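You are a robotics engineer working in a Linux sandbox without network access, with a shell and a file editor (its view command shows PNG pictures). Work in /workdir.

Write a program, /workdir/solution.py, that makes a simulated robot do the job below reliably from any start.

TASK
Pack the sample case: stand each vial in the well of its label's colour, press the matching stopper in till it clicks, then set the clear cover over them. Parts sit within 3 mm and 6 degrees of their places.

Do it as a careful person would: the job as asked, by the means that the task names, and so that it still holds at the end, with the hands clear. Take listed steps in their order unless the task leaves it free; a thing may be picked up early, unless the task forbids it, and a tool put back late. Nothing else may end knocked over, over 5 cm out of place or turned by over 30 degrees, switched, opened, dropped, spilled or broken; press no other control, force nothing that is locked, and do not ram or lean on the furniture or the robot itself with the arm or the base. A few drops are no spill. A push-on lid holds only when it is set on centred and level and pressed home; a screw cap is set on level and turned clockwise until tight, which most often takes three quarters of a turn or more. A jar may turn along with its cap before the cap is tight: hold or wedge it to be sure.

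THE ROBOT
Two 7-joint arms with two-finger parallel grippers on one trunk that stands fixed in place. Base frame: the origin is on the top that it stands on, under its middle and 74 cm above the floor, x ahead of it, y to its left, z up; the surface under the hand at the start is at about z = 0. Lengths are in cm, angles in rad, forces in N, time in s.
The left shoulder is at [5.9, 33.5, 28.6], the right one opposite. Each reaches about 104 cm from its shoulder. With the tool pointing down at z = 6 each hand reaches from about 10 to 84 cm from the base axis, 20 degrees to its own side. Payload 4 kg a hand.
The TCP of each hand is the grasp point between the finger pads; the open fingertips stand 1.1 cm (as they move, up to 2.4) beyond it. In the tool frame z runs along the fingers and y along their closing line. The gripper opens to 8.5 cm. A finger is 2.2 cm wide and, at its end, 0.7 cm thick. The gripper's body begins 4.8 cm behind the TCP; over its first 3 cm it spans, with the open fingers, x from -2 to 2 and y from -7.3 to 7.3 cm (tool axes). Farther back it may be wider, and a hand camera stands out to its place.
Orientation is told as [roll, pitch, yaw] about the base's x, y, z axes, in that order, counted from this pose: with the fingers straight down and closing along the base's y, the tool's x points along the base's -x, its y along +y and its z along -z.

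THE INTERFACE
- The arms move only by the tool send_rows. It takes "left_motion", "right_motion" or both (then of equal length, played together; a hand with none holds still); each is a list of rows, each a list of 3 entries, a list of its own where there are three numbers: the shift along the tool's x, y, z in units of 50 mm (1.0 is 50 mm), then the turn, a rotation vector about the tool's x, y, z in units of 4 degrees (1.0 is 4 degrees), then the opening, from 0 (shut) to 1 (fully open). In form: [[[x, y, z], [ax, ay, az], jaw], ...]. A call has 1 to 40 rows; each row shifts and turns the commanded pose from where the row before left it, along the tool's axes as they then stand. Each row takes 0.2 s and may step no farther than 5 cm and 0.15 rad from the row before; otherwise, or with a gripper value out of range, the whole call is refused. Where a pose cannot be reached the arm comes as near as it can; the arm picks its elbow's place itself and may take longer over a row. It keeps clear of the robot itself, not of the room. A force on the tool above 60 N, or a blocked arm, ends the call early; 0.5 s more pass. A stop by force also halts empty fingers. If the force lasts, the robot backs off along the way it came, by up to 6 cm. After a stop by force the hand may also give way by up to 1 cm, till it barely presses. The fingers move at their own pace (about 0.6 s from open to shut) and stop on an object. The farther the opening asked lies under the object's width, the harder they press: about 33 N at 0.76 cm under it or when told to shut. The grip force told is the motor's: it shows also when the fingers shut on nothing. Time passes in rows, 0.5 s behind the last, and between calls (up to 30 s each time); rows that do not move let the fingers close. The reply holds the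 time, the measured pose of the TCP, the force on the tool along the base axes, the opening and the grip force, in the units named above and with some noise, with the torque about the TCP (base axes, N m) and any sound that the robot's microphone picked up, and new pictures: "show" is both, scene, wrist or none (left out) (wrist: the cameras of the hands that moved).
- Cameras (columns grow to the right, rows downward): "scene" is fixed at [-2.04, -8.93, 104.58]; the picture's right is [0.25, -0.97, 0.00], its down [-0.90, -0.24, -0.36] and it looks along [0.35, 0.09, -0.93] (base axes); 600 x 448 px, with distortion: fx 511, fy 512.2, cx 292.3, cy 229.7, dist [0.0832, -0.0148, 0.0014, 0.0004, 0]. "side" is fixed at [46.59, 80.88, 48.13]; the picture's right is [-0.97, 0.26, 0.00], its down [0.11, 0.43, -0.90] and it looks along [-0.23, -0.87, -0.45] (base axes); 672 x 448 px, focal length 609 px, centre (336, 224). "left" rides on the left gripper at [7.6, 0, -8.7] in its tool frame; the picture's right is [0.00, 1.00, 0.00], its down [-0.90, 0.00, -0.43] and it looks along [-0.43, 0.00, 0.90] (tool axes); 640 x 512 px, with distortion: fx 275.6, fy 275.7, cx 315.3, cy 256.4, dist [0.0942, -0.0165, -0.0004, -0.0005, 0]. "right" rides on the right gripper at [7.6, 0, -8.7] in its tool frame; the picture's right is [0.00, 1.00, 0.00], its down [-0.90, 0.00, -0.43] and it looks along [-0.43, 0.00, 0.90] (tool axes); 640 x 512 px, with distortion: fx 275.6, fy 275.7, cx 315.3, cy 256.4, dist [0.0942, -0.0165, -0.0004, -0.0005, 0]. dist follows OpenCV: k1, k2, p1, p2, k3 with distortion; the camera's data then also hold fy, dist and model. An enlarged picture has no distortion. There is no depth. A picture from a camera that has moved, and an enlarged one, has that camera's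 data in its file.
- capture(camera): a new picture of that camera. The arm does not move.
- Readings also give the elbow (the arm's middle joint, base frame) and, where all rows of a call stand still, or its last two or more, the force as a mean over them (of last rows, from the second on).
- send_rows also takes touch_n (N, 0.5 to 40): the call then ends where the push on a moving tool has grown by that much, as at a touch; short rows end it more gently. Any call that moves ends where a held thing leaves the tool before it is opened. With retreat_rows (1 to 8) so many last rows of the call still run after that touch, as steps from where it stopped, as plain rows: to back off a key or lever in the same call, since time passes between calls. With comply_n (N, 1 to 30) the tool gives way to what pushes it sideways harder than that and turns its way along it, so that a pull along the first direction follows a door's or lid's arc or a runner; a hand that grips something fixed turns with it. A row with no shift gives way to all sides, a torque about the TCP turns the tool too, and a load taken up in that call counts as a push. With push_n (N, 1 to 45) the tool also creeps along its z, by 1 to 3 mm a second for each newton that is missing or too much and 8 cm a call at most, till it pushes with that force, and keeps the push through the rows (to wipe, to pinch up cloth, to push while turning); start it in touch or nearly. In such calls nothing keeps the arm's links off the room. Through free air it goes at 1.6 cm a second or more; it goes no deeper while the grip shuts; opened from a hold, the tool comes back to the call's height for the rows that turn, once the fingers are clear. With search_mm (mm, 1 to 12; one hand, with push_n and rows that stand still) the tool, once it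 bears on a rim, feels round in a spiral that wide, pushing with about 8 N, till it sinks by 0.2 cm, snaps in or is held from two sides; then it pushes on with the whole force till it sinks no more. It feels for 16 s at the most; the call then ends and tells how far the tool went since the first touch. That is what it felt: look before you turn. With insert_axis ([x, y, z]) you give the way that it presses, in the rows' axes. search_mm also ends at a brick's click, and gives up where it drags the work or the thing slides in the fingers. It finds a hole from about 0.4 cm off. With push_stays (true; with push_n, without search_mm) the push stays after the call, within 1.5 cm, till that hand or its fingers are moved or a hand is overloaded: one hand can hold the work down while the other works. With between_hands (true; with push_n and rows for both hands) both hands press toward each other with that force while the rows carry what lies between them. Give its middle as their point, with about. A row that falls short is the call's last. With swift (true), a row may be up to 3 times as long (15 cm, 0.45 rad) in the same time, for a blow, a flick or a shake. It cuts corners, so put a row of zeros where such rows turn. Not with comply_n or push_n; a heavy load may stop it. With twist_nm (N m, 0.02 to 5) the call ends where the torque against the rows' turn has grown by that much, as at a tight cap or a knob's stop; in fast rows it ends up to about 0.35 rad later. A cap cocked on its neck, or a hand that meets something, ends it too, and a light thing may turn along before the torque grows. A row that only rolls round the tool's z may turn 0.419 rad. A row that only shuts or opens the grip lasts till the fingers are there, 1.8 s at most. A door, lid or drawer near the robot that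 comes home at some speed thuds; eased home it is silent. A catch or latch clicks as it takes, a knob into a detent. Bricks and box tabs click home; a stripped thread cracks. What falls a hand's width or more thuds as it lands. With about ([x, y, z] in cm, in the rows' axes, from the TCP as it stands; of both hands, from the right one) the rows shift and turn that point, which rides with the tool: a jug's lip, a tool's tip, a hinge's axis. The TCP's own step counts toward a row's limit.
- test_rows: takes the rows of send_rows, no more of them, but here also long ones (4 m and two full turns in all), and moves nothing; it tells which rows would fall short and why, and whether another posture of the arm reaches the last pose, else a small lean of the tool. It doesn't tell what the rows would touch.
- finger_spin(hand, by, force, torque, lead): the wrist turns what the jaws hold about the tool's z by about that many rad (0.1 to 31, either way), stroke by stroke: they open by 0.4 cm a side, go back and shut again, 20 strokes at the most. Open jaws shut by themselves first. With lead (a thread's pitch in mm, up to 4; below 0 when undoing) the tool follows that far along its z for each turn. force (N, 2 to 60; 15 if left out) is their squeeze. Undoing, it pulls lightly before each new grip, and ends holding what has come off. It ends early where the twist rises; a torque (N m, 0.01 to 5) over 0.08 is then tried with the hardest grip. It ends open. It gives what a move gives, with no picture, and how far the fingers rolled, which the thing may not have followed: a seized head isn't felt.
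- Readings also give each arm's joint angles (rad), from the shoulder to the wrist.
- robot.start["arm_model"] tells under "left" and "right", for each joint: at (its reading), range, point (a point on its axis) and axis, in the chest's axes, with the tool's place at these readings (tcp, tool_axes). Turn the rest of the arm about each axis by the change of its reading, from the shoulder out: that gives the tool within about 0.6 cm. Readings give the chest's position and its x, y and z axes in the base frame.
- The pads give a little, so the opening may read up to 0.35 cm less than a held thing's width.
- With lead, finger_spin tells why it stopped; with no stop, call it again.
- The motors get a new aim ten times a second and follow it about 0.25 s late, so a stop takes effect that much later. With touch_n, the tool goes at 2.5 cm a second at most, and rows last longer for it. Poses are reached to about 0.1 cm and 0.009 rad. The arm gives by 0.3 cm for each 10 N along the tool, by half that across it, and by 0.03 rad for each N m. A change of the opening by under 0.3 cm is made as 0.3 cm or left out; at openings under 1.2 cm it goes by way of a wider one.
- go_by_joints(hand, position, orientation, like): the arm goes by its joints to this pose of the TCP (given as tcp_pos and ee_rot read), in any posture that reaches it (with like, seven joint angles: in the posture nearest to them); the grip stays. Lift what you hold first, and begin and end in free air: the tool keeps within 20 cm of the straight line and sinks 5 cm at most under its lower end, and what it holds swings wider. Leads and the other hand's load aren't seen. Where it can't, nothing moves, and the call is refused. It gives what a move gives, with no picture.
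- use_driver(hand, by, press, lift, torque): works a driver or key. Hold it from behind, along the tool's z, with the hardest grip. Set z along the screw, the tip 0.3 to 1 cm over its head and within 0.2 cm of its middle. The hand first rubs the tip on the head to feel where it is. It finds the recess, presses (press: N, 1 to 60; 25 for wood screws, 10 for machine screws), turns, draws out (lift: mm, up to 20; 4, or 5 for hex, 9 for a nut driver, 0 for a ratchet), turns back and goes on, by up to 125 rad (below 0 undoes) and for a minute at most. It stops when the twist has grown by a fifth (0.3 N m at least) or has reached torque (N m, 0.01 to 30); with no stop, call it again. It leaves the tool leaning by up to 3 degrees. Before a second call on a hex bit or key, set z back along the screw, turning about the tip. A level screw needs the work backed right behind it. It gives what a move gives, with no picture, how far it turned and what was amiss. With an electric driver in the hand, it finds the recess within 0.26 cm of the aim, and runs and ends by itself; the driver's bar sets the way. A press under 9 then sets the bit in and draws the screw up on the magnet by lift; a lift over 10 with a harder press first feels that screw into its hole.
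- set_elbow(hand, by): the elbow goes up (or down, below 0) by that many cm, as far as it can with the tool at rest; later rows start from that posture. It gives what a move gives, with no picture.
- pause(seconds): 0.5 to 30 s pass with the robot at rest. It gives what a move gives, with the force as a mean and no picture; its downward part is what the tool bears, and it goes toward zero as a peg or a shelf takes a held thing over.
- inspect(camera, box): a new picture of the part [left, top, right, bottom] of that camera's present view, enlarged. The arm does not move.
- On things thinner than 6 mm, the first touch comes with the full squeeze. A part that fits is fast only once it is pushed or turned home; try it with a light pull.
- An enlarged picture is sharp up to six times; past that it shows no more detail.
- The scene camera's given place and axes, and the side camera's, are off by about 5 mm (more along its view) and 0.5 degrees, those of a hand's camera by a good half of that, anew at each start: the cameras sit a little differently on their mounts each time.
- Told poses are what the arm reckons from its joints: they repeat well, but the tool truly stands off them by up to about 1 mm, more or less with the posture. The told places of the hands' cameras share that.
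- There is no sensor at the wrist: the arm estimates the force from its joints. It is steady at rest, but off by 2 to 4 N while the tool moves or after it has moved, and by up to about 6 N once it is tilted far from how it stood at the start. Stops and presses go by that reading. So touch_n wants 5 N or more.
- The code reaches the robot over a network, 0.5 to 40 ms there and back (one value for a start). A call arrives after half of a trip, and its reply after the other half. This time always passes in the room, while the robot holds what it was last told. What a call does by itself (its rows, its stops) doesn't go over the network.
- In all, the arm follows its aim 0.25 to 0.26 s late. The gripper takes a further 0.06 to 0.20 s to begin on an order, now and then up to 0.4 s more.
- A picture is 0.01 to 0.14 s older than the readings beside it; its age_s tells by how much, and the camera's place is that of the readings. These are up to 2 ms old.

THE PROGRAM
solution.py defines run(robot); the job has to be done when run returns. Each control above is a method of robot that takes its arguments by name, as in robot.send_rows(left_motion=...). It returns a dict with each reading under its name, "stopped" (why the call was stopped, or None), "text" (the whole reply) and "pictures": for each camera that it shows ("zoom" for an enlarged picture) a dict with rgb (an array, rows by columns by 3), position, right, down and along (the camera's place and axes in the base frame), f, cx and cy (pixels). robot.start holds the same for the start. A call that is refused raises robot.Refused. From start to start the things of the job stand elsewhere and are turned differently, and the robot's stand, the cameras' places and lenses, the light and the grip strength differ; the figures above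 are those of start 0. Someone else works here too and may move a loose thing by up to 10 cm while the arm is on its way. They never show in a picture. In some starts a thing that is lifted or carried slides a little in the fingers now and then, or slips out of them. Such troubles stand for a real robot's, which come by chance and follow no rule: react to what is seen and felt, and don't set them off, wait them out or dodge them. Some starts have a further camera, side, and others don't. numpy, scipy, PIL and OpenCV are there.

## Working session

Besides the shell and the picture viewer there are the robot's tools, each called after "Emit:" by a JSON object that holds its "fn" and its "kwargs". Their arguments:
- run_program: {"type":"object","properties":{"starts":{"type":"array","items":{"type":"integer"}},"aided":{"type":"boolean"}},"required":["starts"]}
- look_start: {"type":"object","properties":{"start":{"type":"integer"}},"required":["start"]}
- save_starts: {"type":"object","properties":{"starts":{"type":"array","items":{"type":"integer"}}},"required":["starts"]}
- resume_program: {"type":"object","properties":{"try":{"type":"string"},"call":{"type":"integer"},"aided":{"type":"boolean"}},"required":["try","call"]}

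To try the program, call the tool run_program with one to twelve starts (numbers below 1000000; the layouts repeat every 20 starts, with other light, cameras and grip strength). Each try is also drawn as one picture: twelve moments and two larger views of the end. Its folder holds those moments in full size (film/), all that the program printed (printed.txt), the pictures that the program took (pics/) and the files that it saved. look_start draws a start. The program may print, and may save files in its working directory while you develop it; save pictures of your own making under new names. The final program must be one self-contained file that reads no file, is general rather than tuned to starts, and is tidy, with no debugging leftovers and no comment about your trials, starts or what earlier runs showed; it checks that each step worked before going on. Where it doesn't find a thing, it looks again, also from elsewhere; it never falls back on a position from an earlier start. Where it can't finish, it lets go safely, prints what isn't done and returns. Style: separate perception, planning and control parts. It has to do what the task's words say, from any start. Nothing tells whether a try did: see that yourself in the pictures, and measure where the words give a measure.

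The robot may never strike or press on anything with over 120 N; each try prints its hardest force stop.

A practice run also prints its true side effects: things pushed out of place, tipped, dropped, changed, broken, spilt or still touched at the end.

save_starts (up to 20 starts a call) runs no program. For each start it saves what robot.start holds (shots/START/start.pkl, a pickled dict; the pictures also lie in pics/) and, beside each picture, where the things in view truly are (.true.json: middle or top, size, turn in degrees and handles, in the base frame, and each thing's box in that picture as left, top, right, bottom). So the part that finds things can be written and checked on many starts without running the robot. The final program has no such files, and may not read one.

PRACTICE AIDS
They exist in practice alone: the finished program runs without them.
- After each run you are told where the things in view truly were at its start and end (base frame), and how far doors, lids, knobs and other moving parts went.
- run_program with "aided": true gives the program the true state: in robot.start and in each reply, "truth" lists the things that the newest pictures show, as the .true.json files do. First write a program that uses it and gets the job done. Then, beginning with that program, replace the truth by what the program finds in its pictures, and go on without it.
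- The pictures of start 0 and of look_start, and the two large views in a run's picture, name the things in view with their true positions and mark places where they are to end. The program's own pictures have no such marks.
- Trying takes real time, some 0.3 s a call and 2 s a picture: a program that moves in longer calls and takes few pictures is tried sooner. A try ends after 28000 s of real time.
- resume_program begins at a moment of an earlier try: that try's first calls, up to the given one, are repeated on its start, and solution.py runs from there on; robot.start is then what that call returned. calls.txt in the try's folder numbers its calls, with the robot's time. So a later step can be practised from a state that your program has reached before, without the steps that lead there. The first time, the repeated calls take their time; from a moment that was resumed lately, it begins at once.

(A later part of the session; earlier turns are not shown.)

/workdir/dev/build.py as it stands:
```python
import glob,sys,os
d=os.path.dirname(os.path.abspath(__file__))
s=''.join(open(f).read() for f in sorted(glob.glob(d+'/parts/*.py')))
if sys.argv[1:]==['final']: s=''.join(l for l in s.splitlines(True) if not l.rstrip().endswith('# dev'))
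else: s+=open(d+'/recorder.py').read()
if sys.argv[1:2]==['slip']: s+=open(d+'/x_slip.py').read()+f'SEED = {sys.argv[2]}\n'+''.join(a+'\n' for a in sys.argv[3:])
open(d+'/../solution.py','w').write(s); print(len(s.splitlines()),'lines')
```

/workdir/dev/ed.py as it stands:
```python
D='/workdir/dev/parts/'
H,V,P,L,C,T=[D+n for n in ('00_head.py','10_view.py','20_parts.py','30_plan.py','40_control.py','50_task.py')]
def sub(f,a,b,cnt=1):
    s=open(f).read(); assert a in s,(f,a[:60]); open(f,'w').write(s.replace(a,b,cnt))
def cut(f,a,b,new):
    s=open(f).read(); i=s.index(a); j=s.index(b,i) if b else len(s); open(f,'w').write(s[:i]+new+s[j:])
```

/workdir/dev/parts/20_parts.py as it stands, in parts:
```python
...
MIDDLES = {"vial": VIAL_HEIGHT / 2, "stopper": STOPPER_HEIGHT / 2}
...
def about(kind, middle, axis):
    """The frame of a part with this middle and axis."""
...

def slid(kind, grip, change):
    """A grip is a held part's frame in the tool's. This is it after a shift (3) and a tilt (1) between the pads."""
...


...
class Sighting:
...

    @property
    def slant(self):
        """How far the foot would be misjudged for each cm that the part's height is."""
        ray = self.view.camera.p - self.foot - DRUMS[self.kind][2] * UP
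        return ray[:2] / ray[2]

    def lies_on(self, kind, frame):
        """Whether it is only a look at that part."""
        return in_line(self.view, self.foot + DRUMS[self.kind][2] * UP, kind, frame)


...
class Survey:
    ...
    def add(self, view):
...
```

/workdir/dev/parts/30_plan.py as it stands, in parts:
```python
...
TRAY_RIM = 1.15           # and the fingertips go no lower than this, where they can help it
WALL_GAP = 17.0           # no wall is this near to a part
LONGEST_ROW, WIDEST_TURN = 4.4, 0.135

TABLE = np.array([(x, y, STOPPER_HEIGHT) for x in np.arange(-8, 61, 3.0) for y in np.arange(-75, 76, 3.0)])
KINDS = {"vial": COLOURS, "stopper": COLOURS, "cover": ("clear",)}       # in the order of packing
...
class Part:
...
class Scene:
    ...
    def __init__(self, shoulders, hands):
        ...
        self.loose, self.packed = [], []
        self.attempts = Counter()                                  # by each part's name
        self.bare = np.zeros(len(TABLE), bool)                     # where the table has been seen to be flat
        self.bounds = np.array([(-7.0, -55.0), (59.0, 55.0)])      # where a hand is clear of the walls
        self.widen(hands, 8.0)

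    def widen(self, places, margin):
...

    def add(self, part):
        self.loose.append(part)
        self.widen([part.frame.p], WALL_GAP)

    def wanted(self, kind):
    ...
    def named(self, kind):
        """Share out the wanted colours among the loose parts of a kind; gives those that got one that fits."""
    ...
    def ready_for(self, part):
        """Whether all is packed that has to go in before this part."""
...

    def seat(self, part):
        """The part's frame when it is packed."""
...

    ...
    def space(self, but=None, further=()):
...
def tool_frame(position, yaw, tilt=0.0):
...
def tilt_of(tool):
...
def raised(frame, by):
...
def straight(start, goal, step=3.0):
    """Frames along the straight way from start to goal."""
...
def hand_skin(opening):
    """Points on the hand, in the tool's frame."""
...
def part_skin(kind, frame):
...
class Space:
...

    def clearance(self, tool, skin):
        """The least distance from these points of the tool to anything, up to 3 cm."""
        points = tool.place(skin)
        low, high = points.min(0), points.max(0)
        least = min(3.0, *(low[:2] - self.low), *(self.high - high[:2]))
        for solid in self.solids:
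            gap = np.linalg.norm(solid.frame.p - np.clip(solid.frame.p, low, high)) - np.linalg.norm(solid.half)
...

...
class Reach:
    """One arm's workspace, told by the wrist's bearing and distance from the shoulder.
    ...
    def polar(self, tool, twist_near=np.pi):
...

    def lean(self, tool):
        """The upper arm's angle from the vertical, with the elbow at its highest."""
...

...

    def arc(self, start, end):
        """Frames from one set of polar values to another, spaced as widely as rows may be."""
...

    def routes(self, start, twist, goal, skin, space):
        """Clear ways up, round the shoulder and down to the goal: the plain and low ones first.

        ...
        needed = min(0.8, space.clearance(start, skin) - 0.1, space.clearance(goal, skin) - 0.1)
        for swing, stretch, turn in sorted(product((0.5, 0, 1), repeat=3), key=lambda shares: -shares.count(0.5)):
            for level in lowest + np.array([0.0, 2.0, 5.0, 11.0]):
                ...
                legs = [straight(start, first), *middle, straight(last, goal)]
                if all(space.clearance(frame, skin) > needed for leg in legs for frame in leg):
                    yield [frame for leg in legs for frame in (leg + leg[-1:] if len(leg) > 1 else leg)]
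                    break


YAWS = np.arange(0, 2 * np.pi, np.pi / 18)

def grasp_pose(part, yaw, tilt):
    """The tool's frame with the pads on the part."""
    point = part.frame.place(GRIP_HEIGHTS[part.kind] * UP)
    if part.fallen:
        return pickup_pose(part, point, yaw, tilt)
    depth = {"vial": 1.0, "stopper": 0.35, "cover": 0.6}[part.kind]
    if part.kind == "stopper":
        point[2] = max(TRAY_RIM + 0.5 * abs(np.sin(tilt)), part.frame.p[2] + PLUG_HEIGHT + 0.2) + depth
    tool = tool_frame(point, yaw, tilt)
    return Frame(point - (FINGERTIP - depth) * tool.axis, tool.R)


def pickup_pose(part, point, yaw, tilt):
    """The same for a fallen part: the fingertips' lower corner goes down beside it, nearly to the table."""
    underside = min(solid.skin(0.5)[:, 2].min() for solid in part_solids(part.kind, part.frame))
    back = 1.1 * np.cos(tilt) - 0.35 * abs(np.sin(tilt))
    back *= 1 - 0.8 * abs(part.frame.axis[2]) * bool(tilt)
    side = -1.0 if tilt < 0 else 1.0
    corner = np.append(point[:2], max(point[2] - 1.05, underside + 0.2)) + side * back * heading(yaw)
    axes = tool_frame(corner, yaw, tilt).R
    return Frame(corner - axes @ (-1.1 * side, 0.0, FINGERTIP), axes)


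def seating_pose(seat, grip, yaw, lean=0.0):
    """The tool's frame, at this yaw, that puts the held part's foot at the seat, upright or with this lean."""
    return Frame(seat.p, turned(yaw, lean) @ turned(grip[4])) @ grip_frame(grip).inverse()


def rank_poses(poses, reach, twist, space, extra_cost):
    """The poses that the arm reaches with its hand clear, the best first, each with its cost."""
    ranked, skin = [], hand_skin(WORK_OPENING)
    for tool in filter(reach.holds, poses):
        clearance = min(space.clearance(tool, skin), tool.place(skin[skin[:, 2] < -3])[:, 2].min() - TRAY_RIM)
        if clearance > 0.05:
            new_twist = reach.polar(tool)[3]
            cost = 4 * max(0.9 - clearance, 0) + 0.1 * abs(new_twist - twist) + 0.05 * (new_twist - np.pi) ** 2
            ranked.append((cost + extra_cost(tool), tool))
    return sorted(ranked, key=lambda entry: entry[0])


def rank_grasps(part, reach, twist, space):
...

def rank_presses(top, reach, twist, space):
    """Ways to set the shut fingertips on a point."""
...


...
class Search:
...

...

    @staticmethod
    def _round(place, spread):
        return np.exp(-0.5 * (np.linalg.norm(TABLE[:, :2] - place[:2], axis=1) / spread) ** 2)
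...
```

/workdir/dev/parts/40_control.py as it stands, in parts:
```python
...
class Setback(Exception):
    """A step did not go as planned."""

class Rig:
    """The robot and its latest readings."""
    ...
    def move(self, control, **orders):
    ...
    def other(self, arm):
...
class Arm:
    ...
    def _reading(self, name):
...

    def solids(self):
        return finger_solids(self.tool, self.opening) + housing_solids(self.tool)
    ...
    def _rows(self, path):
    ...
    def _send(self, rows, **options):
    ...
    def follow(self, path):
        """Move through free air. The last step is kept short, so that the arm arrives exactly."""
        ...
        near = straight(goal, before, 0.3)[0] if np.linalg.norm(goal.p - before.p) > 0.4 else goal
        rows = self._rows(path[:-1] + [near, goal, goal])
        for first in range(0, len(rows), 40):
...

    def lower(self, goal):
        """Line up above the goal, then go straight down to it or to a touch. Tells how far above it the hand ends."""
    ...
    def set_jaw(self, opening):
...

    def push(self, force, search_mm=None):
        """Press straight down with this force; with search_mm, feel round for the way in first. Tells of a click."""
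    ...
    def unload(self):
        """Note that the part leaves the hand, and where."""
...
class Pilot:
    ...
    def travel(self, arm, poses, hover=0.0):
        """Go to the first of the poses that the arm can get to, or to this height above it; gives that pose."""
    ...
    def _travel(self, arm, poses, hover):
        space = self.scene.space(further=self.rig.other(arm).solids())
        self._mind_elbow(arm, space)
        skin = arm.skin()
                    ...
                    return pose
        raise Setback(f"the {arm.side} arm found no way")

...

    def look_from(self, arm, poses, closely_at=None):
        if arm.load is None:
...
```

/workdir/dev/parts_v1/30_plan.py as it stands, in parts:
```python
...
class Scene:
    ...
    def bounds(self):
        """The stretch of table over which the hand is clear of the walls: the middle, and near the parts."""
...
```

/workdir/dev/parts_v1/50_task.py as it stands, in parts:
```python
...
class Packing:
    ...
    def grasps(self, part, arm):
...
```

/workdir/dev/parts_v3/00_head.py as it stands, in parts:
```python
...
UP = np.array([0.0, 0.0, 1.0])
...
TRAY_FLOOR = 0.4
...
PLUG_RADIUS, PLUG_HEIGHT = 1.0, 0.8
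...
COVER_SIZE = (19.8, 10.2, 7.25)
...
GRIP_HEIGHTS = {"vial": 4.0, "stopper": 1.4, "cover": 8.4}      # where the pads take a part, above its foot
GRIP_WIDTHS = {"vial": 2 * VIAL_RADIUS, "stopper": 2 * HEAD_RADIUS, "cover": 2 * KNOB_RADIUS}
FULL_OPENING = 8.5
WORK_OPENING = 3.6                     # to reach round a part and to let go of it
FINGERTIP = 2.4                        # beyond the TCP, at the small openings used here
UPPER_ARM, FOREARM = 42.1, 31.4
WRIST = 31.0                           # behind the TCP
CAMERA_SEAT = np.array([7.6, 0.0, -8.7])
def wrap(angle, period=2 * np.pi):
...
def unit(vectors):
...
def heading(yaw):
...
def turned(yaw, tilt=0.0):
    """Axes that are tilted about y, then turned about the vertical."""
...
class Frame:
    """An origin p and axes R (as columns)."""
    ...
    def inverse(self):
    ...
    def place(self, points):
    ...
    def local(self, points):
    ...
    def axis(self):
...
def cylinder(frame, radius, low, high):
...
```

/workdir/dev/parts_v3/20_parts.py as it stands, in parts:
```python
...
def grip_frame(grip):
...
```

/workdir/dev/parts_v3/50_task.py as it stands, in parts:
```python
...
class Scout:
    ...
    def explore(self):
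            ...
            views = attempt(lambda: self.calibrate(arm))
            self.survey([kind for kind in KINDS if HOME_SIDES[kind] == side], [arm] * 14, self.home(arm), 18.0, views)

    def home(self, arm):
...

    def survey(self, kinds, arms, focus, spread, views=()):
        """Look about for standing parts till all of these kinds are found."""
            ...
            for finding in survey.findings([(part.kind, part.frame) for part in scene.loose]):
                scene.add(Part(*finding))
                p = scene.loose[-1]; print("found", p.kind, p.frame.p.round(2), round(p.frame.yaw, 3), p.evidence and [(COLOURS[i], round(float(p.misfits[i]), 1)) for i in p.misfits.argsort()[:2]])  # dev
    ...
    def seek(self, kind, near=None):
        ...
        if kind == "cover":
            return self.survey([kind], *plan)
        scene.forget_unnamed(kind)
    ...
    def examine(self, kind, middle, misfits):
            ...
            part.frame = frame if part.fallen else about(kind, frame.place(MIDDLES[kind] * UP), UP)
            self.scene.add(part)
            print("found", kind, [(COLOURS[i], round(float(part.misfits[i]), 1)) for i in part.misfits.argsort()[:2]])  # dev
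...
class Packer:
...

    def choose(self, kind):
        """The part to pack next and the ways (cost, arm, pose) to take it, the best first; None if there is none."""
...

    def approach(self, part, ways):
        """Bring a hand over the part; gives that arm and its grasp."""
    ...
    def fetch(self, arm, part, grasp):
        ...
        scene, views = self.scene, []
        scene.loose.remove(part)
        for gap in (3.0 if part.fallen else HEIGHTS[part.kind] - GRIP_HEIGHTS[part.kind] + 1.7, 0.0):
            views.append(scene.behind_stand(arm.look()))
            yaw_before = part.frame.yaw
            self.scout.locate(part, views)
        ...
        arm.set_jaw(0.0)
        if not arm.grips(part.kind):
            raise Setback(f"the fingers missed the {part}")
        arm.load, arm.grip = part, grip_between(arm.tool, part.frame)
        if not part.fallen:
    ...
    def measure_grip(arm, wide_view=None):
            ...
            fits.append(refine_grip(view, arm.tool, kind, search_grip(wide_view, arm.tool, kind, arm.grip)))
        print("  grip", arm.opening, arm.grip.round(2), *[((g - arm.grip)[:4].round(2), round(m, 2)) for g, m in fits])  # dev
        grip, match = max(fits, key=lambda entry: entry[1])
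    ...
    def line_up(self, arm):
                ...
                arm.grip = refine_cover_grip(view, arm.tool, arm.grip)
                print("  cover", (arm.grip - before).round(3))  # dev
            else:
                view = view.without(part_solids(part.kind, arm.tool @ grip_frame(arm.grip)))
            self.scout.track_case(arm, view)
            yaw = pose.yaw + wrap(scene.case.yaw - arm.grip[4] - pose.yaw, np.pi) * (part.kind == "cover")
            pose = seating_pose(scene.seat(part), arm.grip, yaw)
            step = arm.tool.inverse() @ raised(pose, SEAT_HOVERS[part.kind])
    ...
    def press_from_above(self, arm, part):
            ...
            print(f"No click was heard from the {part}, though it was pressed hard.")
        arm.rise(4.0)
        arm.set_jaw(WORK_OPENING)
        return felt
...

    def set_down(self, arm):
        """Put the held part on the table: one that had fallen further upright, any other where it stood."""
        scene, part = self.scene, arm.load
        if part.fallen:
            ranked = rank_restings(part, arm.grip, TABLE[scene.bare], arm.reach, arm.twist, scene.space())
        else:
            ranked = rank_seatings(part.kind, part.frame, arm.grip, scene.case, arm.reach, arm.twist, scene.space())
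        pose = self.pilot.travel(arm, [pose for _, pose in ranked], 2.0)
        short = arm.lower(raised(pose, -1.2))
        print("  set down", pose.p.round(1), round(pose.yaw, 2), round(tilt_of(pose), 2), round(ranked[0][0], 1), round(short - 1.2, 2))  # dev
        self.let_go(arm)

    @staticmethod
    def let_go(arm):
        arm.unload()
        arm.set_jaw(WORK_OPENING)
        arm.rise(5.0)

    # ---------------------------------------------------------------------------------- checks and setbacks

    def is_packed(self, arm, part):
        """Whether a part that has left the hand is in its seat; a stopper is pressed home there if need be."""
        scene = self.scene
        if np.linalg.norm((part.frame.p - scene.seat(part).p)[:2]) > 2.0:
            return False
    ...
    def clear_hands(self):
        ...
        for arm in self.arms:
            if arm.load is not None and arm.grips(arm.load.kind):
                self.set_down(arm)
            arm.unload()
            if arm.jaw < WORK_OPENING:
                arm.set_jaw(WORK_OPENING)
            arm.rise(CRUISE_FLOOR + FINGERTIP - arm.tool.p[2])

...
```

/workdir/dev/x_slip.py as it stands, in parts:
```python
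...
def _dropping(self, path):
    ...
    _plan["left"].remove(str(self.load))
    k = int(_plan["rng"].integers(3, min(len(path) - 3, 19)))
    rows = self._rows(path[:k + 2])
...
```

```bash
cd /workdir/dev; python3 - <<'E'
from ed import *
sub(L,'''    def add(self, part):
        self.loose.append(part)
        self.widen([part.frame.p], WALL_GAP)
''','''    def add(self, part, wall_gap):
        self.loose.append(part)
        self.widen([part.frame.p], wall_gap)
''')
sub(L,"WALL_GAP = 17.0           # no wall is this near to a part","WALL_GAP = 17.0           # no wall is this near to where the parts have been laid out")
sub(L,'''    def clearance(self, tool, skin):
        """The least distance from these points of the tool to anything, up to 3 cm."""
        points = tool.place(skin)
        low, high = points.min(0), points.max(0)
        least = min(3.0, *(low[:2] - self.low), *(self.high - high[:2]))
''','''    def leeway(self, point):
        """How far a point is within the bounds."""
        return min(*(point[:2] - self.low), *(self.high - point[:2]))

    def clearance(self, tool, skin):
        """The least distance from these points of the tool to anything, up to 3 cm."""
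        points = tool.place(skin)
        low, high = points.min(0), points.max(0)
        least = min(3.0, self.leeway(low), self.leeway(high))
''')
cut(L,'    def lean(self, tool):','    def arc(self','''    def elbow(self, tool):
        """Where the elbow is when it is at its highest."""
        wrist = tool.p - WRIST * tool.axis - self.shoulder
        stretch = np.linalg.norm(wrist)
        inner = (UPPER_ARM ** 2 + stretch ** 2 - FOREARM ** 2) / (2 * UPPER_ARM * stretch)
        lean = np.arccos(wrist[2] / stretch) - np.arccos(min(inner, 1.0))
        return self.shoulder + UPPER_ARM * (np.sin(lean) * unit(wrist * (1, 1, 0)) + np.cos(lean) * UP)

    def holds(self, tool):
        bearing, distance, _, twist, _ = self.polar(tool)
        wrist = tool.p - WRIST * tool.axis
        return (abs(bearing) < 2.2 and distance > 20 and 25.3 < np.linalg.norm(wrist - self.shoulder) < 69
                and abs(twist - np.pi) < 2.35 and unit(wrist - self.elbow(tool)) @ tool.axis > np.cos(2.05))

''')
sub(L,'''                if all(space.clearance(frame, skin) > needed for leg in legs for frame in leg):
''','''                if all(space.clearance(frame, skin) > needed and space.leeway(self.elbow(frame)) > elbow_room
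                       for leg in legs for frame in leg):
''')
sub(L,'''        for swing, stretch, turn in sorted(''','''        elbow_room = min(ELBOW_ROOM, space.leeway(self.elbow(start)) - 1.0)
        for swing, stretch, turn in sorted(''')
sub(L,"LONGEST_ROW, WIDEST_TURN","ELBOW_ROOM = 4.0          # the elbow keeps this far within the bounds, as it strays in a turn\nLONGEST_ROW, WIDEST_TURN")
cut(L,'def grasp_pose(part, yaw, tilt):','def rank_presses','''def grasp_pose(part, yaw, tilt):
    """The tool's frame with the pads on the part."""
    if part.fallen:
        return pickup_pose(part, yaw, tilt)
    point = part.frame.place(GRIP_HEIGHTS[part.kind] * UP)
    depth = {"vial": 1.0, "stopper": 0.35, "cover": 0.6}[part.kind]
    if part.kind == "stopper":
        point[2] = max(TRAY_RIM + 0.5 * abs(np.sin(tilt)), part.frame.p[2] + PLUG_HEIGHT + 0.2) + depth
    tool = tool_frame(point, yaw, tilt)
    return Frame(point - (FINGERTIP - depth) * tool.axis, tool.R)


def pickup_pose(part, yaw, tilt):
    """The same for a fallen part: the fingertips' lower corner goes down beside it, nearly to the table."""
    level = Frame(part.frame.place(GRIP_HEIGHTS[part.kind] * UP), turned(yaw))
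    skin = level.local(part_skin(part.kind, part.frame))
    depth = min(1.05, -skin[:, 2].min() - 0.2)
    back = min(1.1 * np.cos(tilt), 0.5 * depth / max(abs(np.tan(tilt)), 1e-3))
    side = -1.0 if tilt < 0 else 1.0
    corner = level.place((side * back, (skin[:, 1].min() + skin[:, 1].max()) / 2, -depth))
    return tool_frame(corner, yaw, tilt) @ Frame((1.1 * side, 0.0, -FINGERTIP))


def opening_for(part, yaw):
    """How far the fingers open to reach round a part."""
    width = np.ptp(part_skin(part.kind, part.frame) @ turned(yaw)[:, 1]) if part.fallen else 0.0
    return max(WORK_OPENING, round(width + 0.9, 1))


def grip_between(tool, part):
    """The grip that the pads give on a part; one that stands is centred by them."""
    grip = tool.inverse() @ part.frame
    return grip if part.fallen else Frame(grip.p * (1, 0, 1), grip.R)


def seating_pose(seat, grip, yaw):
    """The tool's frame that stands the held part at the seat, turned to this yaw."""
    return Frame(seat.p, turned(yaw)) @ grip.inverse()


def resting_tilt(grip):
    """The tool's best tilt for setting a held part down, and about how many right angles it then is from upright.

    A part is let go near one of its steady postures: on its foot, on its side or on its head.
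    """
    tilts = np.arange(-0.62, 0.96, 0.02)
    leans = np.arccos(np.clip(grip.axis[0] * np.sin(tilts) - grip.axis[2] * np.cos(tilts), -1, 1))
    turns = np.interp(leans, (0, 0.25, 0.5, 1.0, 1.57, 1.85, 2.3, 2.85, np.pi),
                      (0, 0.25, 1.6, 1.1, 1.0, 1.2, 2.4, 2.1, 2.0)) + 0.1 * np.abs(tilts)
    return tilts[turns.argmin()], turns.min()


def rank_poses(poses, reach, twist, space, extra_cost, opening=WORK_OPENING):
    """The poses that the arm reaches with its hand clear, the best first, each with its cost."""
    ranked, skin = [], hand_skin(opening)
    for tool in filter(reach.holds, poses):
        clearance = min(space.clearance(tool, skin), tool.place(skin[skin[:, 2] < -3])[:, 2].min() - TRAY_RIM)
        leeway = space.leeway(reach.elbow(tool)) - ELBOW_ROOM
        if clearance > 0.05 and leeway > 0:
            new_twist = reach.polar(tool)[3]
            cost = 4 * max(0.9 - clearance, 0) + 0.15 * max(8 - leeway, 0)
            cost += 0.1 * abs(new_twist - twist) + 0.05 * (new_twist - np.pi) ** 2
            ranked.append((cost + extra_cost(tool), tool))
    return by_cost(ranked)


def by_cost(entries):
    return sorted(entries, key=lambda entry: entry[0])


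def rank_grasps(part, reach, twist, space):
    """Ways to take a part: straight from above if there is room, else with the tool leaning."""
    if part.fallen:
        return rank_pickups(part, reach, twist, space)
    ranked = []
    for lean in (0.0, 0.15, 0.3, 0.45, 0.6, 0.75):
        if ranked and ranked[0][0] < 5 * lean + 0.5:
            break
        yaws = part.frame.yaw + np.arange(4) * np.pi / 2 if part.kind == "cover" else YAWS
        poses = [grasp_pose(part, yaw, tilt) for yaw in yaws for tilt in {lean, -lean}]
        ranked = by_cost(ranked + rank_poses(poses, reach, twist, space, lambda tool: 5 * lean))
    return ranked


def rank_pickups(part, reach, twist, space):
    """Ways to take a fallen part: a tool that leans toward its top can turn it up, any other can move it."""
    def work_left(tool):
        return 3.0 * resting_tilt(grip_between(tool, part))[1] + 0.5 * (tilt_of(tool) < -0.3)

    turns = np.arange(4) * np.pi / 2 if part.kind == "vial" else YAWS[::3]
    ranked = []
    for yaw in np.arctan2(part.frame.axis[1], part.frame.axis[0]) + turns:
        poses = [pickup_pose(part, yaw, tilt) for tilt in (0.95, 0.8, 0.55, 0.25, 0.0, -0.25, -0.45, -0.62)]
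        ranked += rank_poses(poses, reach, twist, space, work_left, opening_for(part, yaw))
    return by_cost(ranked)


def rank_restings(part, grip, spots, reach, twist, space):
    """Ways to set a held part down at a free spot, as far upright as can be and handy to take again."""
    def crampedness(spot):
        outlying = max(abs(spot[0] - 34) - 8, 0) + max(abs(spot[1]) - 32, 0)
        room = space.clearance(Frame(spot), level_circles(UP, (2.0, 4.5, 7.0), 16)[0])
        return 0.2 * outlying - 0.6 * room + 0.03 * np.linalg.norm(spot - part.frame.p)

    def handiness(tool):
        return min([20.0] + [cost for cost, _ in rank_grasps(Part(part.kind, tool @ grip, []), reach, twist, space)])

    free = [spot for spot in spots * (1, 1, 0) if space.clearance(Frame(spot), level_circles(UP, (2, 4), 12)[0]) > 1.2]
    tilt, poses = resting_tilt(grip)[0], []
    held = tool_frame((0, 0, 0), 0.0, tilt) @ grip
    base = np.append(held.place(MIDDLES[part.kind] * UP)[:2], part_skin(part.kind, held)[:, 2].min())
    for spot, yaw in product(sorted(free, key=crampedness)[:36:3], YAWS[::3]):
        poses.append(tool_frame(spot + TRAY_FLOOR * UP - turned(yaw) @ base, yaw, tilt))
    ranked = rank_poses(poses, reach, twist, space, lambda tool: crampedness(tool.p * (1, 1, 0)), FULL_OPENING)
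    return by_cost((cost + handiness(tool), tool) for cost, tool in ranked[:24])


def rank_seatings(kind, seat, grip, case, reach, twist, space):
    """Ways to seat the held part; those are better that bring the camera over the case."""
    def poor_view(tool):
        return 0.06 * np.linalg.norm((tool.place(CAMERA_SEAT) - case.p)[:2])

    yaws = seat.yaw + np.array([0, np.pi]) if kind == "cover" else YAWS
    return rank_poses([seating_pose(seat, grip, yaw) for yaw in yaws], reach, twist, space, poor_view)


''')
cut(P,'def slid(kind','def slid(kind','') if False else None
E
grep -n "resting_height\|def about" parts/*.py | cut -c1-120
cat > t_mc.py <<'E'
"""Monte Carlo of the recovery plans, offline"""
import sys,time
from snap import *
rng=np.random.default_rng(int(sys.argv[2])); kind=sys.argv[1]; N=int(sys.argv[3])
pool=[]
for st in (0,1,3,4,12):
    for (n,tag),s in snaps(f'012_start{st}').items():
        ks=[p[0] for p in s['packed']]
        if tag=='choose' and ((kind=='vial' and len(ks)<7) or (kind=='stopper' and 8<=len(ks)<14)) and all(p[3][2,2]>.99 for p in s['loose']): pool.append((st,n,s))
RE={k:Reach(v) for k,v in SH.items()}
def route(re,a,b,skin,sp,tw): return next(re.routes(a,tw,b,skin,sp),None) is not None
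def drop(sc):
    part=rng.choice([p for p in sc.loose if p.kind==kind]); sc.loose.remove(part); sp=sc.space(); sp.solids=[cylinder(Frame((*v[:2],0)),4.6,0,34) for v in SH.values()]+sp.solids[2:]
    a=part.frame.p+(sc.case.p-part.frame.p)*rng.uniform(0,.8); a[2]=0
    if sp.clearance(Frame(a+UP),level_circles(np.zeros(3),(0,1.3,2.5),8)[0])<0: return None
    lean=np.pi/2 if kind=='vial' else rng.choice([np.pi,np.pi/2,1.13],p=[.5,.35,.15]); ax=turned(rng.uniform(0,7),lean)[:,2]
    f=about(kind,a,ax); f=raised(f,-part_skin(kind,f)[:,2].min()); d=heading(rng.uniform(0,7))*.2
    if sp.clearance(f,part_skin(kind,Frame((0,0,0))))<0: return None
    for _ in range(int(rng.exponential(7)/.2)):
        if sp.clearance(Frame(f.p+d,f.R),part_skin(kind,Frame((0,0,0))))<0: f=Frame(f.p-d*rng.choice([0,1,3,8]),f.R); break
        f=Frame(f.p+d,f.R)
    part.frame=f; sc.add(part,2.5); return part
res=Counter(); t0=time.time(); k=0
while k<N:
    st,n,s=pool[rng.integers(len(pool))]; sc=scene_of(s); part=drop(sc)
    if part is None: continue
    k+=1; story=[f'{st}/{n} {part.frame.place(MIDDLES[kind]*UP).round(1)} {part.frame.axis.round(2)}']; out='loop'
    for step in range(5):
        sp=sc.space(but=part); ways=by_cost((c,side,p) for side,re in RE.items() for c,p in rank_grasps(part,re,np.pi,sp))
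        if not ways: out=f'no grasp {step}'; break
        if not part.fallen: out=f'ok {step}'; break
        c,side,pose=ways[0]; re=RE[side]; grip=grip_between(pose,part); tw=re.polar(pose)[3]
        story.append(f'{side[0]} c{c:.1f} t{tilt_of(pose):.2f} cl{sp.clearance(pose,hand_skin(opening_for(part,pose.yaw))):.1f}')
        skin=np.concatenate([hand_skin(2.6),part_skin(kind,grip)])
        rs=[p for _,p in rank_restings(part,grip,TABLE[sc.bare],re,tw,sp)]
        rest=next((p for p in rs[:12] if route(re,pose,raised(p,2),skin,sp,tw)),None)
        if rest is None: out=f'no rest {len(rs)}'; break
        f=rest@grip; lean=np.arccos(np.clip(f.axis[2],-1,1)); lean=0 if lean<.4 else np.pi/2 if lean<2.2 else np.pi
        f=about(kind,f.place(MIDDLES[kind]*UP),turned(np.arctan2(f.axis[1],f.axis[0]),lean)[:,2]); part.frame=raised(f,-part_skin(kind,f)[:,2].min()); story.append(f'-> {part.frame.p[:2].round()} {lean:.1f}')
    res[out]+=1
    if not out.startswith('ok') or 'v' in sys.argv[4:]: print(out,*story)
print(sorted(res.items()),round((time.time()-t0)/N,1),'s each')
E
(OMP_NUM_THREADS=1 timeout 550 python3 t_mc.py vial 0 50 > /tmp/mv.txt 2>&1 &); OMP_NUM_THREADS=1 timeout 550 python3 t_mc.py stopper 0 40 v; cat /tmp/mv.txt
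```

```text
parts/20_parts.py:72:def about(kind, middle, axis):
parts/20_parts.py:136:def resting_height(kind, axis):
parts/20_parts.py:169:            frame = about(kind, places.mean(0) + resting_height(kind, axis) * UP, axis)
parts/20_parts.py:177:        frames.append(refine_body([view], kind, about(kind, grid[tuple(peak)] + resting_height(kin
ok 2 4/343 [ 26.  -15.7   1. ] [ 0.  0. -1.] l c4.1 t0.95 cl1.0 -> [38. 24.] 1.6 r c0.3 t0.95 cl3.0 -> [37. 24.] 0.0
ok 2 3/329 [ 20.2 -13.8   1.3] [ 0.76 -0.49  0.43] l c4.7 t-0.25 cl0.5 -> [ 40. -13.] 1.6 l c0.5 t0.95 cl1.1 -> [ 40. -12.] 0.0
ok 2 3/329 [ 28.5 -16.    1. ] [ 0. -0. -1.] r c5.2 t0.55 cl1.0 -> [ 41. -12.] 1.6 l c1.4 t0.80 cl0.8 -> [43. -9.] 0.0
ok 2 3/310 [ 23.8 -38.7   1. ] [-0. -0. -1.] r c3.9 t-0.62 cl0.9 -> [38. 14.] 1.6 r c0.6 t0.95 cl1.2 -> [37. 15.] 0.0
ok 2 4/343 [38.3 -4.3  1.2] [ 0.11 -0.99  0.  ] l c3.0 t0.00 cl1.0 -> [38. 25.] 1.6 r c0.2 t0.95 cl2.6 -> [37. 24.] 0.0
ok 1 3/310 [ 13.6 -13.2   1.3] [0.88 0.23 0.43] r c0.4 t-0.25 cl1.5 -> [ 43. -12.] 0.0
ok 2 1/354 [ 34.5 -21.    1. ] [-0.  0. -1.] r c3.9 t-0.62 cl1.5 -> [36.  6.] 1.6 r c0.6 t0.95 cl2.6 -> [37.  9.] 0.0
ok 2 3/346 [ 25.8 -30.3   1.2] [ 0.72 -0.7   0.  ] l c3.0 t0.00 cl1.0 -> [ 39. -12.] 1.6 l c0.6 t0.95 cl1.9 -> [ 40. -12.] 0.0
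ok 2 0/284 [ 33.7 -31.7   1. ] [ 0. -0. -1.] l c4.6 t-0.45 cl1.3 -> [34. 11.] 1.6 l c0.6 t0.95 cl3.0 -> [34. 12.] 0.0
ok 2 1/354 [ 34.  -40.8   1. ] [-0. -0. -1.] l c3.3 t0.95 cl1.7 -> [38.  6.] 1.6 r c0.7 t0.80 cl1.5 -> [40.  6.] 0.0
ok 2 1/334 [ 29.2 -31.9   1.2] [0.98 0.21 0.  ] r c3.2 t-0.25 cl1.0 -> [32.  6.] 1.6 r c0.3 t0.95 cl3.0 -> [31.  6.] 0.0
ok 2 1/334 [ 38.8 -21.    1.2] [0.78 0.63 0.  ] l c3.0 t0.00 cl3.0 -> [37.  8.] 1.6 l c0.5 t0.95 cl3.0 -> [37.  9.] 0.0
ok 2 4/343 [ 17.1 -16.8   1.2] [ 0.71 -0.71  0.  ] l c3.0 t0.00 cl1.4 -> [39. 24.] 1.6 l c0.8 t-0.62 cl3.0 -> [40. 24.] 0.0
ok 2 3/346 [ 32.5 -14.6   1. ] [ 0. -0. -1.] l c3.6 t0.95 cl2.0 -> [30. 17.] 1.6 l c0.7 t0.95 cl3.0 -> [31. 18.] 0.0
ok 2 1/334 [ 32.4 -19.7   1.2] [0.98 0.18 0.  ] l c4.6 t-0.25 cl0.5 -> [31.  5.] 1.6 l c0.5 t0.95 cl3.0 -> [31.  6.] 0.0
ok 2 3/310 [ 35.7 -28.2   1.2] [-0.4  -0.92  0.  ] l c5.3 t0.55 cl0.4 -> [35. 18.] 1.6 r c0.3 t0.95 cl2.1 -> [31. 18.] 0.0
ok 2 1/334 [ 35.6 -20.2   1. ] [ 0. -0. -1.] r c3.9 t-0.62 cl1.1 -> [39.  6.] 1.6 r c0.6 t0.95 cl1.3 -> [40.  6.] 0.0
ok 2 1/334 [ 35.1 -40.9   1. ] [ 0. -0. -1.] l c3.6 t0.80 cl1.1 -> [38.  9.] 1.6 l c0.4 t0.95 cl3.0 -> [37.  9.] 0.0
ok 2 0/284 [ 26.  -38.6   1. ] [ 0. -0. -1.] l c3.2 t0.95 cl1.1 -> [38. 16.] 1.6 r c0.3 t0.95 cl3.0 -> [34. 15.] 0.0
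ok 2 3/346 [ 36.7 -16.4   1.2] [ 0.94 -0.34  0.  ] l c3.0 t0.00 cl1.8 -> [ 39. -12.] 1.6 l c0.6 t0.95 cl1.9 -> [ 40. -12.] 0.0
ok 2 0/284 [ 19.5 -33.    1.2] [-0.97  0.23  0.  ] l c3.1 t0.00 cl1.0 -> [38. 16.] 1.6 r c0.3 t0.95 cl3.0 -> [34. 15.] 0.0
ok 2 0/284 [ 31.3 -31.2   1.2] [-0.34  0.94  0.  ] r c3.1 t0.00 cl0.9 -> [32. 12.] 1.6 r c0.3 t0.95 cl3.0 -> [31. 12.] 0.0
ok 2 1/334 [ 27.2 -34.1   1. ] [-0.  0. -1.] l c3.6 t0.80 cl1.0 -> [30.  5.] 1.6 l c0.6 t0.95 cl3.0 -> [31.  6.] 0.0
ok 2 1/354 [ 32.5 -37.2   1. ] [ 0.  0. -1.] l c3.6 t0.80 cl1.6 -> [38.  6.] 1.6 r c0.7 t0.80 cl1.5 -> [40.  6.] 0.0
ok 1 12/332 [ 42.3 -17.1   1.2] [0.91 0.41 0.  ] r c1.3 t-0.45 cl2.3 -> [37. 12.] 0.0
ok 2 12/332 [ 38.5 -23.9   1. ] [-0. -0. -1.] l c3.3 t0.95 cl1.5 -> [ 41. -18.] 1.6 l c0.7 t0.95 cl0.9 -> [ 43. -18.] 0.0
ok 1 1/334 [ 29.  -52.1   1.3] [-0.59 -0.68  0.43] r c0.5 t-0.25 cl2.0 -> [31.  6.] 0.0
ok 2 3/329 [ 31.2 -30.1   1. ] [ 0.  0. -1.] l c4.7 t-0.45 cl0.8 -> [ 41. -12.] 1.6 l c1.4 t0.80 cl0.8 -> [43. -9.] 0.0
ok 2 12/332 [ 28.3 -20.5   1.3] [0.79 0.44 0.43] l c3.2 t-0.25 cl1.7 -> [ 43. -22.] 1.6 l c0.3 t0.95 cl1.0 -> [ 43. -21.] 0.0
ok 2 3/329 [ 26.7 -20.    1. ] [ 0. -0. -1.] r c4.0 t-0.62 cl1.7 -> [36. 16.] 1.6 r c0.6 t0.95 cl3.0 -> [37. 15.] 0.0
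ok 2 1/334 [ 19.8 -30.6   1.3] [ 0.55 -0.72  0.43] l c3.0 t0.55 cl1.2 -> [30.  7.] 1.6 l c0.8 t-0.62 cl2.9 -> [34.  6.] 0.0
ok 2 4/343 [ 15.1 -20.7   1.3] [-0.24 -0.87  0.43] l c3.0 t0.55 cl2.9 -> [39. 24.] 1.6 l c0.8 t-0.62 cl3.0 -> [40. 24.] 0.0
ok 1 0/284 [ 26.5 -20.6   1.2] [-1.   -0.08  0.  ] l c1.1 t-0.62 cl2.1 -> [28. 12.] 0.0
ok 2 1/334 [ 31.2 -26.3   1.2] [-0.47 -0.88  0.  ] r c5.1 t0.00 cl0.4 -> [38. 13.] 1.6 r c0.2 t0.95 cl3.0 -> [37. 12.] 0.0
ok 2 0/284 [ 32.9 -32.    1.3] [0.74 0.52 0.43] l c5.6 t0.25 cl0.3 -> [31. 11.] 1.6 l c0.6 t0.95 cl3.0 -> [31. 12.] 0.0
ok 2 1/354 [ 26.2 -40.2   1. ] [-0. -0. -1.] l c3.2 t0.95 cl0.9 -> [35.  9.] 1.6 l c0.5 t0.95 cl3.0 -> [34.  9.] 0.0
ok 1 0/284 [ 44.3 -11.6   1.2] [ 0.86 -0.51  0.  ] r c2.8 t-0.45 cl0.6 -> [34. 12.] 0.0
ok 2 12/332 [ 29.7 -19.9   1. ] [ 0. -0. -1.] r c3.7 t0.95 cl1.6 -> [30. 13.] 1.6 r c0.5 t0.95 cl1.4 -> [31. 12.] 0.0
ok 2 4/343 [35.6 -7.4  1. ] [-0. -0. -1.] r c4.7 t-0.25 cl1.4 -> [37. 23.] 1.6 l c1.0 t-0.62 cl3.0 -> [43. 24.] 0.0
ok 2 0/284 [ 32.9 -23.5   1.3] [ 0.07 -0.9   0.43] r c3.4 t0.00 cl0.9 -> [34. 13.] 1.6 r c0.2 t0.95 cl0.9 -> [34. 12.] 0.0
[('ok 1', 5), ('ok 2', 35)] 2.2 s each
no grasp 0 0/42 [37.2 11.9  1.1] [0.98 0.2  0.  ]
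no rest 24 12/171 [6.6 4.9 1.1] [0.98 0.21 0.  ] l c0.7 t0.95 cl2.7
no grasp 0 4/73 [43.6 22.8  1.1] [-0.74  0.67  0.  ]
no grasp 0 0/58 [37.3 18.   1.1] [-0.93  0.37  0.  ]
[('no grasp 0', 3), ('no rest 24', 1), ('ok 1', 21), ('ok 2', 25)] 1.0 s each
```

```bash
cd /workdir/dev; python3 - <<'E'
from ed import *
sub(C,'''class Rig:''','''class NoWay(Setback):
    """An arm cannot get to where it should, and has not set out."""


class Rig:''')
cut(C,'''    @property
    def elbow_astray''','''    def solids(self)''','''    @property
    def holds_something(self):
        return self.jaw == 0 and self.opening > 1.5

    def grips(self, kind):
        """Whether the fingers have shut on the width of a standing part."""
        return -0.4 < self.opening - GRIP_WIDTHS[kind] < 0.25

''')
cut(C,'''        rows = self._rows(path[:-1] + [near, goal, goal])''','''    def lower(self, goal)''','''        path = path[:-1] + [near, goal, goal]
        rows = self._rows(path)
        for stage in self.reach.stages(self.tool, path):
            if self._send(rows[stage])["stopped"]:
                raise Setback(f"the {self.side} arm was stopped on its way")
            self.mind_elbow()
        if np.linalg.norm(self.tool.p - goal.p) > 2.0:
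            raise Setback(f"the {self.side} arm fell short")

    def rise(self, by):
        if by > 0.2:
            self.follow(straight(self.tool, raised(self.tool, by), 2.0))

    def mind_elbow(self):
        """Bring the elbow back over the line from shoulder to wrist, if it has strayed from it."""
        if abs(self._reading("joint angles")[2]) > 0.45:
            print("  elbow", self.side, self._reading("joint angles"), self._reading("elbow"), self.tool.p)  # dev
            with suppress(Setback):
                self.rig.move("set_elbow", hand=self.side, by=30)
            print("     ->", self.side, self._reading("joint angles"), self._reading("elbow"), self.tool.p)  # dev

''')
sub(C,'''    def push(self, force''','''    def release(self):
        self.set_jaw(max(WORK_OPENING, self.opening + 0.9))

    def push(self, force''')
sub(C,"self._mind_elbow(arm, space)","arm.mind_elbow()")
sub(C,'raise Setback(f"the {arm.side} arm found no way")','raise NoWay(f"the {arm.side} arm found no way")')
cut(C,'''    @staticmethod
    def _mind_elbow''','''    def look_from''','')
sub(L,'''    def routes(self, start''','''    def stages(self, start, path):
        """Cuts a path into slices that fit into a call and twist the hand little: the elbow strays as it twists."""
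        twists = np.unwrap([self.polar(frame)[3] for frame in [start] + path])
        first = 0
        for last in range(1, len(path) + 1):
            twisted = abs(twists[last] - twists[first]) > 1.2 and abs(twists[-1] - twists[last]) > 0.3
            if twisted or last in (first + 40, len(path)):
                yield slice(first, last)
                first = last

    def routes(self, start''')
sub(L,'''        self.attempts = Counter()                                  # by each part's name
''','''        self.attempts = Counter()                                  # by each part's name
        self.grasps = []                                           # those that have been tried
''')
sub(L,'''    def seat(self, part):''','''    def times_tried(self, grasp):
        return sum(np.linalg.norm(grasp.p - old.p) < 2 and np.trace(grasp.R.T @ old.R) > 2.8 for old in self.grasps)

    def seat(self, part):''')
sub(L,"ELBOW_ROOM = 4.0 ","STRAY_GAP = 2.8           # nor this near to a part that has strayed\nELBOW_ROOM = 4.0 ")
# ---- task
sub(T,'''            self.survey([kind for kind in KINDS if HOME_SIDES[kind] == side], [arm] * 14, self.home(arm), 18.0, views)
''','''            kinds = [kind for kind in KINDS if HOME_SIDES[kind] == side]
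            self.survey(kinds, WALL_GAP, [arm] * 14, self.home(arm), 18.0, views)
''')
sub(T,"def survey(self, kinds, arms, focus","def survey(self, kinds, wall_gap, arms, focus")
sub(T,"scene.add(Part(*finding))","scene.add(Part(*finding), wall_gap)")
sub(T,"return self.survey([kind], *plan)","return self.survey([kind], COVER_SIZE[1] / 2, *plan)")
sub(T,"self.scene.add(part)","self.scene.add(part, STRAY_GAP)")
cut(T,'    def choose(self, kind):','    def approach','''    def ways_to_take(self, part):
        """The grasps (cost, arm, pose) on a part, the best first. The other side's arm is asked only if need be."""
        scene, home, ways = self.scene, self.rig.arms[HOME_SIDES[part.kind]], []
        for arm, surcharge in ((home, 0.0), (self.rig.other(home), 1.0)):
            if not ways or ways[0][0] > surcharge:
                ranked = rank_grasps(part, arm.reach, arm.twist, scene.space(but=part))
                ways = by_cost(ways + [(cost + surcharge + 2 * scene.times_tried(pose), arm, pose) for cost, pose in ranked])
        return ways

    def choose(self, kind):
        """The part to handle next and the ways to take it, or None. What has fallen is picked up soon."""
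        scene, choices = self.scene, []

        def delay(part):
            return 0.3 * scene.attempts[str(part)] - 4.5 * part.fallen

        for part in sorted(scene.named(kind), key=delay):
            if scene.ready_for(part) and scene.attempts[str(part)] < ATTEMPTS and (ways := self.ways_to_take(part)):
                choices.append((ways[0][0] + delay(part), part, ways))
                if choices[-1][0] < 1.0:
                    break
        return by_cost(choices)[0][1:] if choices else None

''')
sub(T,'''        scene.loose.remove(part)
        for gap''','''        scene.loose.remove(part)
        scene.grasps.append(grasp)
        arm.jaw = opening_for(part, grasp.yaw)
        for gap''')
sub(T,'''        if not arm.grips(part.kind):
            raise Setback(f"the fingers missed the {part}")
        arm.load, arm.grip = part, grip_between(arm.tool, part.frame)''','''        if not (arm.holds_something if part.fallen else arm.grips(part.kind)):
            raise Setback(f"the fingers missed the {part}")
        arm.load, arm.grip = part, grip_between(arm.tool, part)''')
sub(T,'''print("  grip", arm.opening, arm.grip.round(2), *[((g - arm.grip)[:4].round(2), round(m, 2)) for g, m in fits])  # dev''',
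'''print("  grip", arm.opening, *[(np.append(g.place(GRIP_HEIGHTS[kind] * UP) - arm.grip.place(GRIP_HEIGHTS[kind] * UP), g.axis[0] - arm.grip.axis[0]).round(2), round(m, 2)) for g, m in fits])  # dev''')
sub(T,'''print("  cover", (arm.grip - before).round(3))  # dev''','''print("  cover", round((before.inverse() @ arm.grip).yaw, 3))  # dev''')
sub(T,"arm.tool @ grip_frame(arm.grip)","arm.tool @ arm.grip")
sub(T,'''            yaw = pose.yaw + wrap(scene.case.yaw - arm.grip[4] - pose.yaw, np.pi) * (part.kind == "cover")
''','''            yaw = (pose @ arm.grip).yaw
            yaw += wrap(scene.case.yaw - yaw, np.pi) if part.kind == "cover" else 0.0
''')
cut(T,'    def set_down(self, arm):','    # ---------------------------------------------------------------------------------- checks','''    def set_down(self, arm):
        """Put the held part on a free spot and as far upright as can be, the cover back where it stood."""
        scene, part = self.scene, arm.load
        if part.kind == "cover":
            poses = [seating_pose(part.frame, arm.grip, part.frame.yaw)]
        else:
            ranked = rank_restings(part, arm.grip, TABLE[scene.bare], arm.reach, arm.twist, scene.space())
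            poses = [pose for _, pose in ranked]
        with suppress(NoWay):
            self.pilot.travel(arm, poses, 2.0)
        underside = part_skin(part.kind, arm.tool @ arm.grip)[:, 2].min()
        short = arm.lower(raised(arm.tool, -underside - 0.8))
        print("  set down", arm.tool.p.round(1), round(arm.tool.yaw, 2), round(tilt_of(arm.tool), 2), len(poses), round(short - 0.8, 2), (arm.tool @ arm.grip).axis.round(2))  # dev
        self.let_go(arm)

    @staticmethod
    def let_go(arm):
        arm.unload()
        arm.release()
        arm.rise(5.0)

''')
sub(T,"np.linalg.norm((part.frame.p - scene.seat(part).p)[:2]) > 2.0","np.linalg.norm(part.frame.p - scene.seat(part).p) > 1.5")
sub(T,'''            if arm.load is not None and arm.grips(arm.load.kind):
                self.set_down(arm)
            arm.unload()
            if arm.jaw < WORK_OPENING:
                arm.set_jaw(WORK_OPENING)
''','''            if arm.load is not None and arm.holds_something:
                self.set_down(arm)
            arm.unload()
            if arm.jaw == 0:
                arm.release()
''')
sub(T,"        arm.rise(4.0)\n        arm.set_jaw(WORK_OPENING)","        arm.rise(4.0)\n        arm.release()")
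E
sed -i 's/^DROPS = .*/DROPS = {"vial": 1, "stopper": 2, "cover": 0.7}/' x_slip.py
sed -i 's/    k = int(_plan\["rng"\].integers(3, min(len(path) - 3, 19)))/    k = int(_plan["rng"].integers(3, max(4, min(int(len(path) * 0.75), 19))))/' x_slip.py
python3 build.py slip 1; cd ..; python3 -c "import solution"; grep -n "short = " solution.py
```

```text
2029 lines
1890:        short = arm.lower(raised(arm.tool, -underside - 0.8))
```

```bash
cd /workdir/dev; python3 - <<'E'
from ed import *
sub(T,"        short = arm.lower(raised(arm.tool, -underside - 0.8))","        arm.lower(raised(arm.tool, -underside - 0.8))")
sub(T,"round(short - 0.8, 2)","round(part_skin(part.kind, arm.tool @ arm.grip)[:, 2].min(), 2)")
E
python3 build.py slip 1; cd ..; python3 -c "import solution"; rm -rf runs/00[1-4]_*/pics runs/008*/pics runs/009*/pics
```

```text
2029 lines
```

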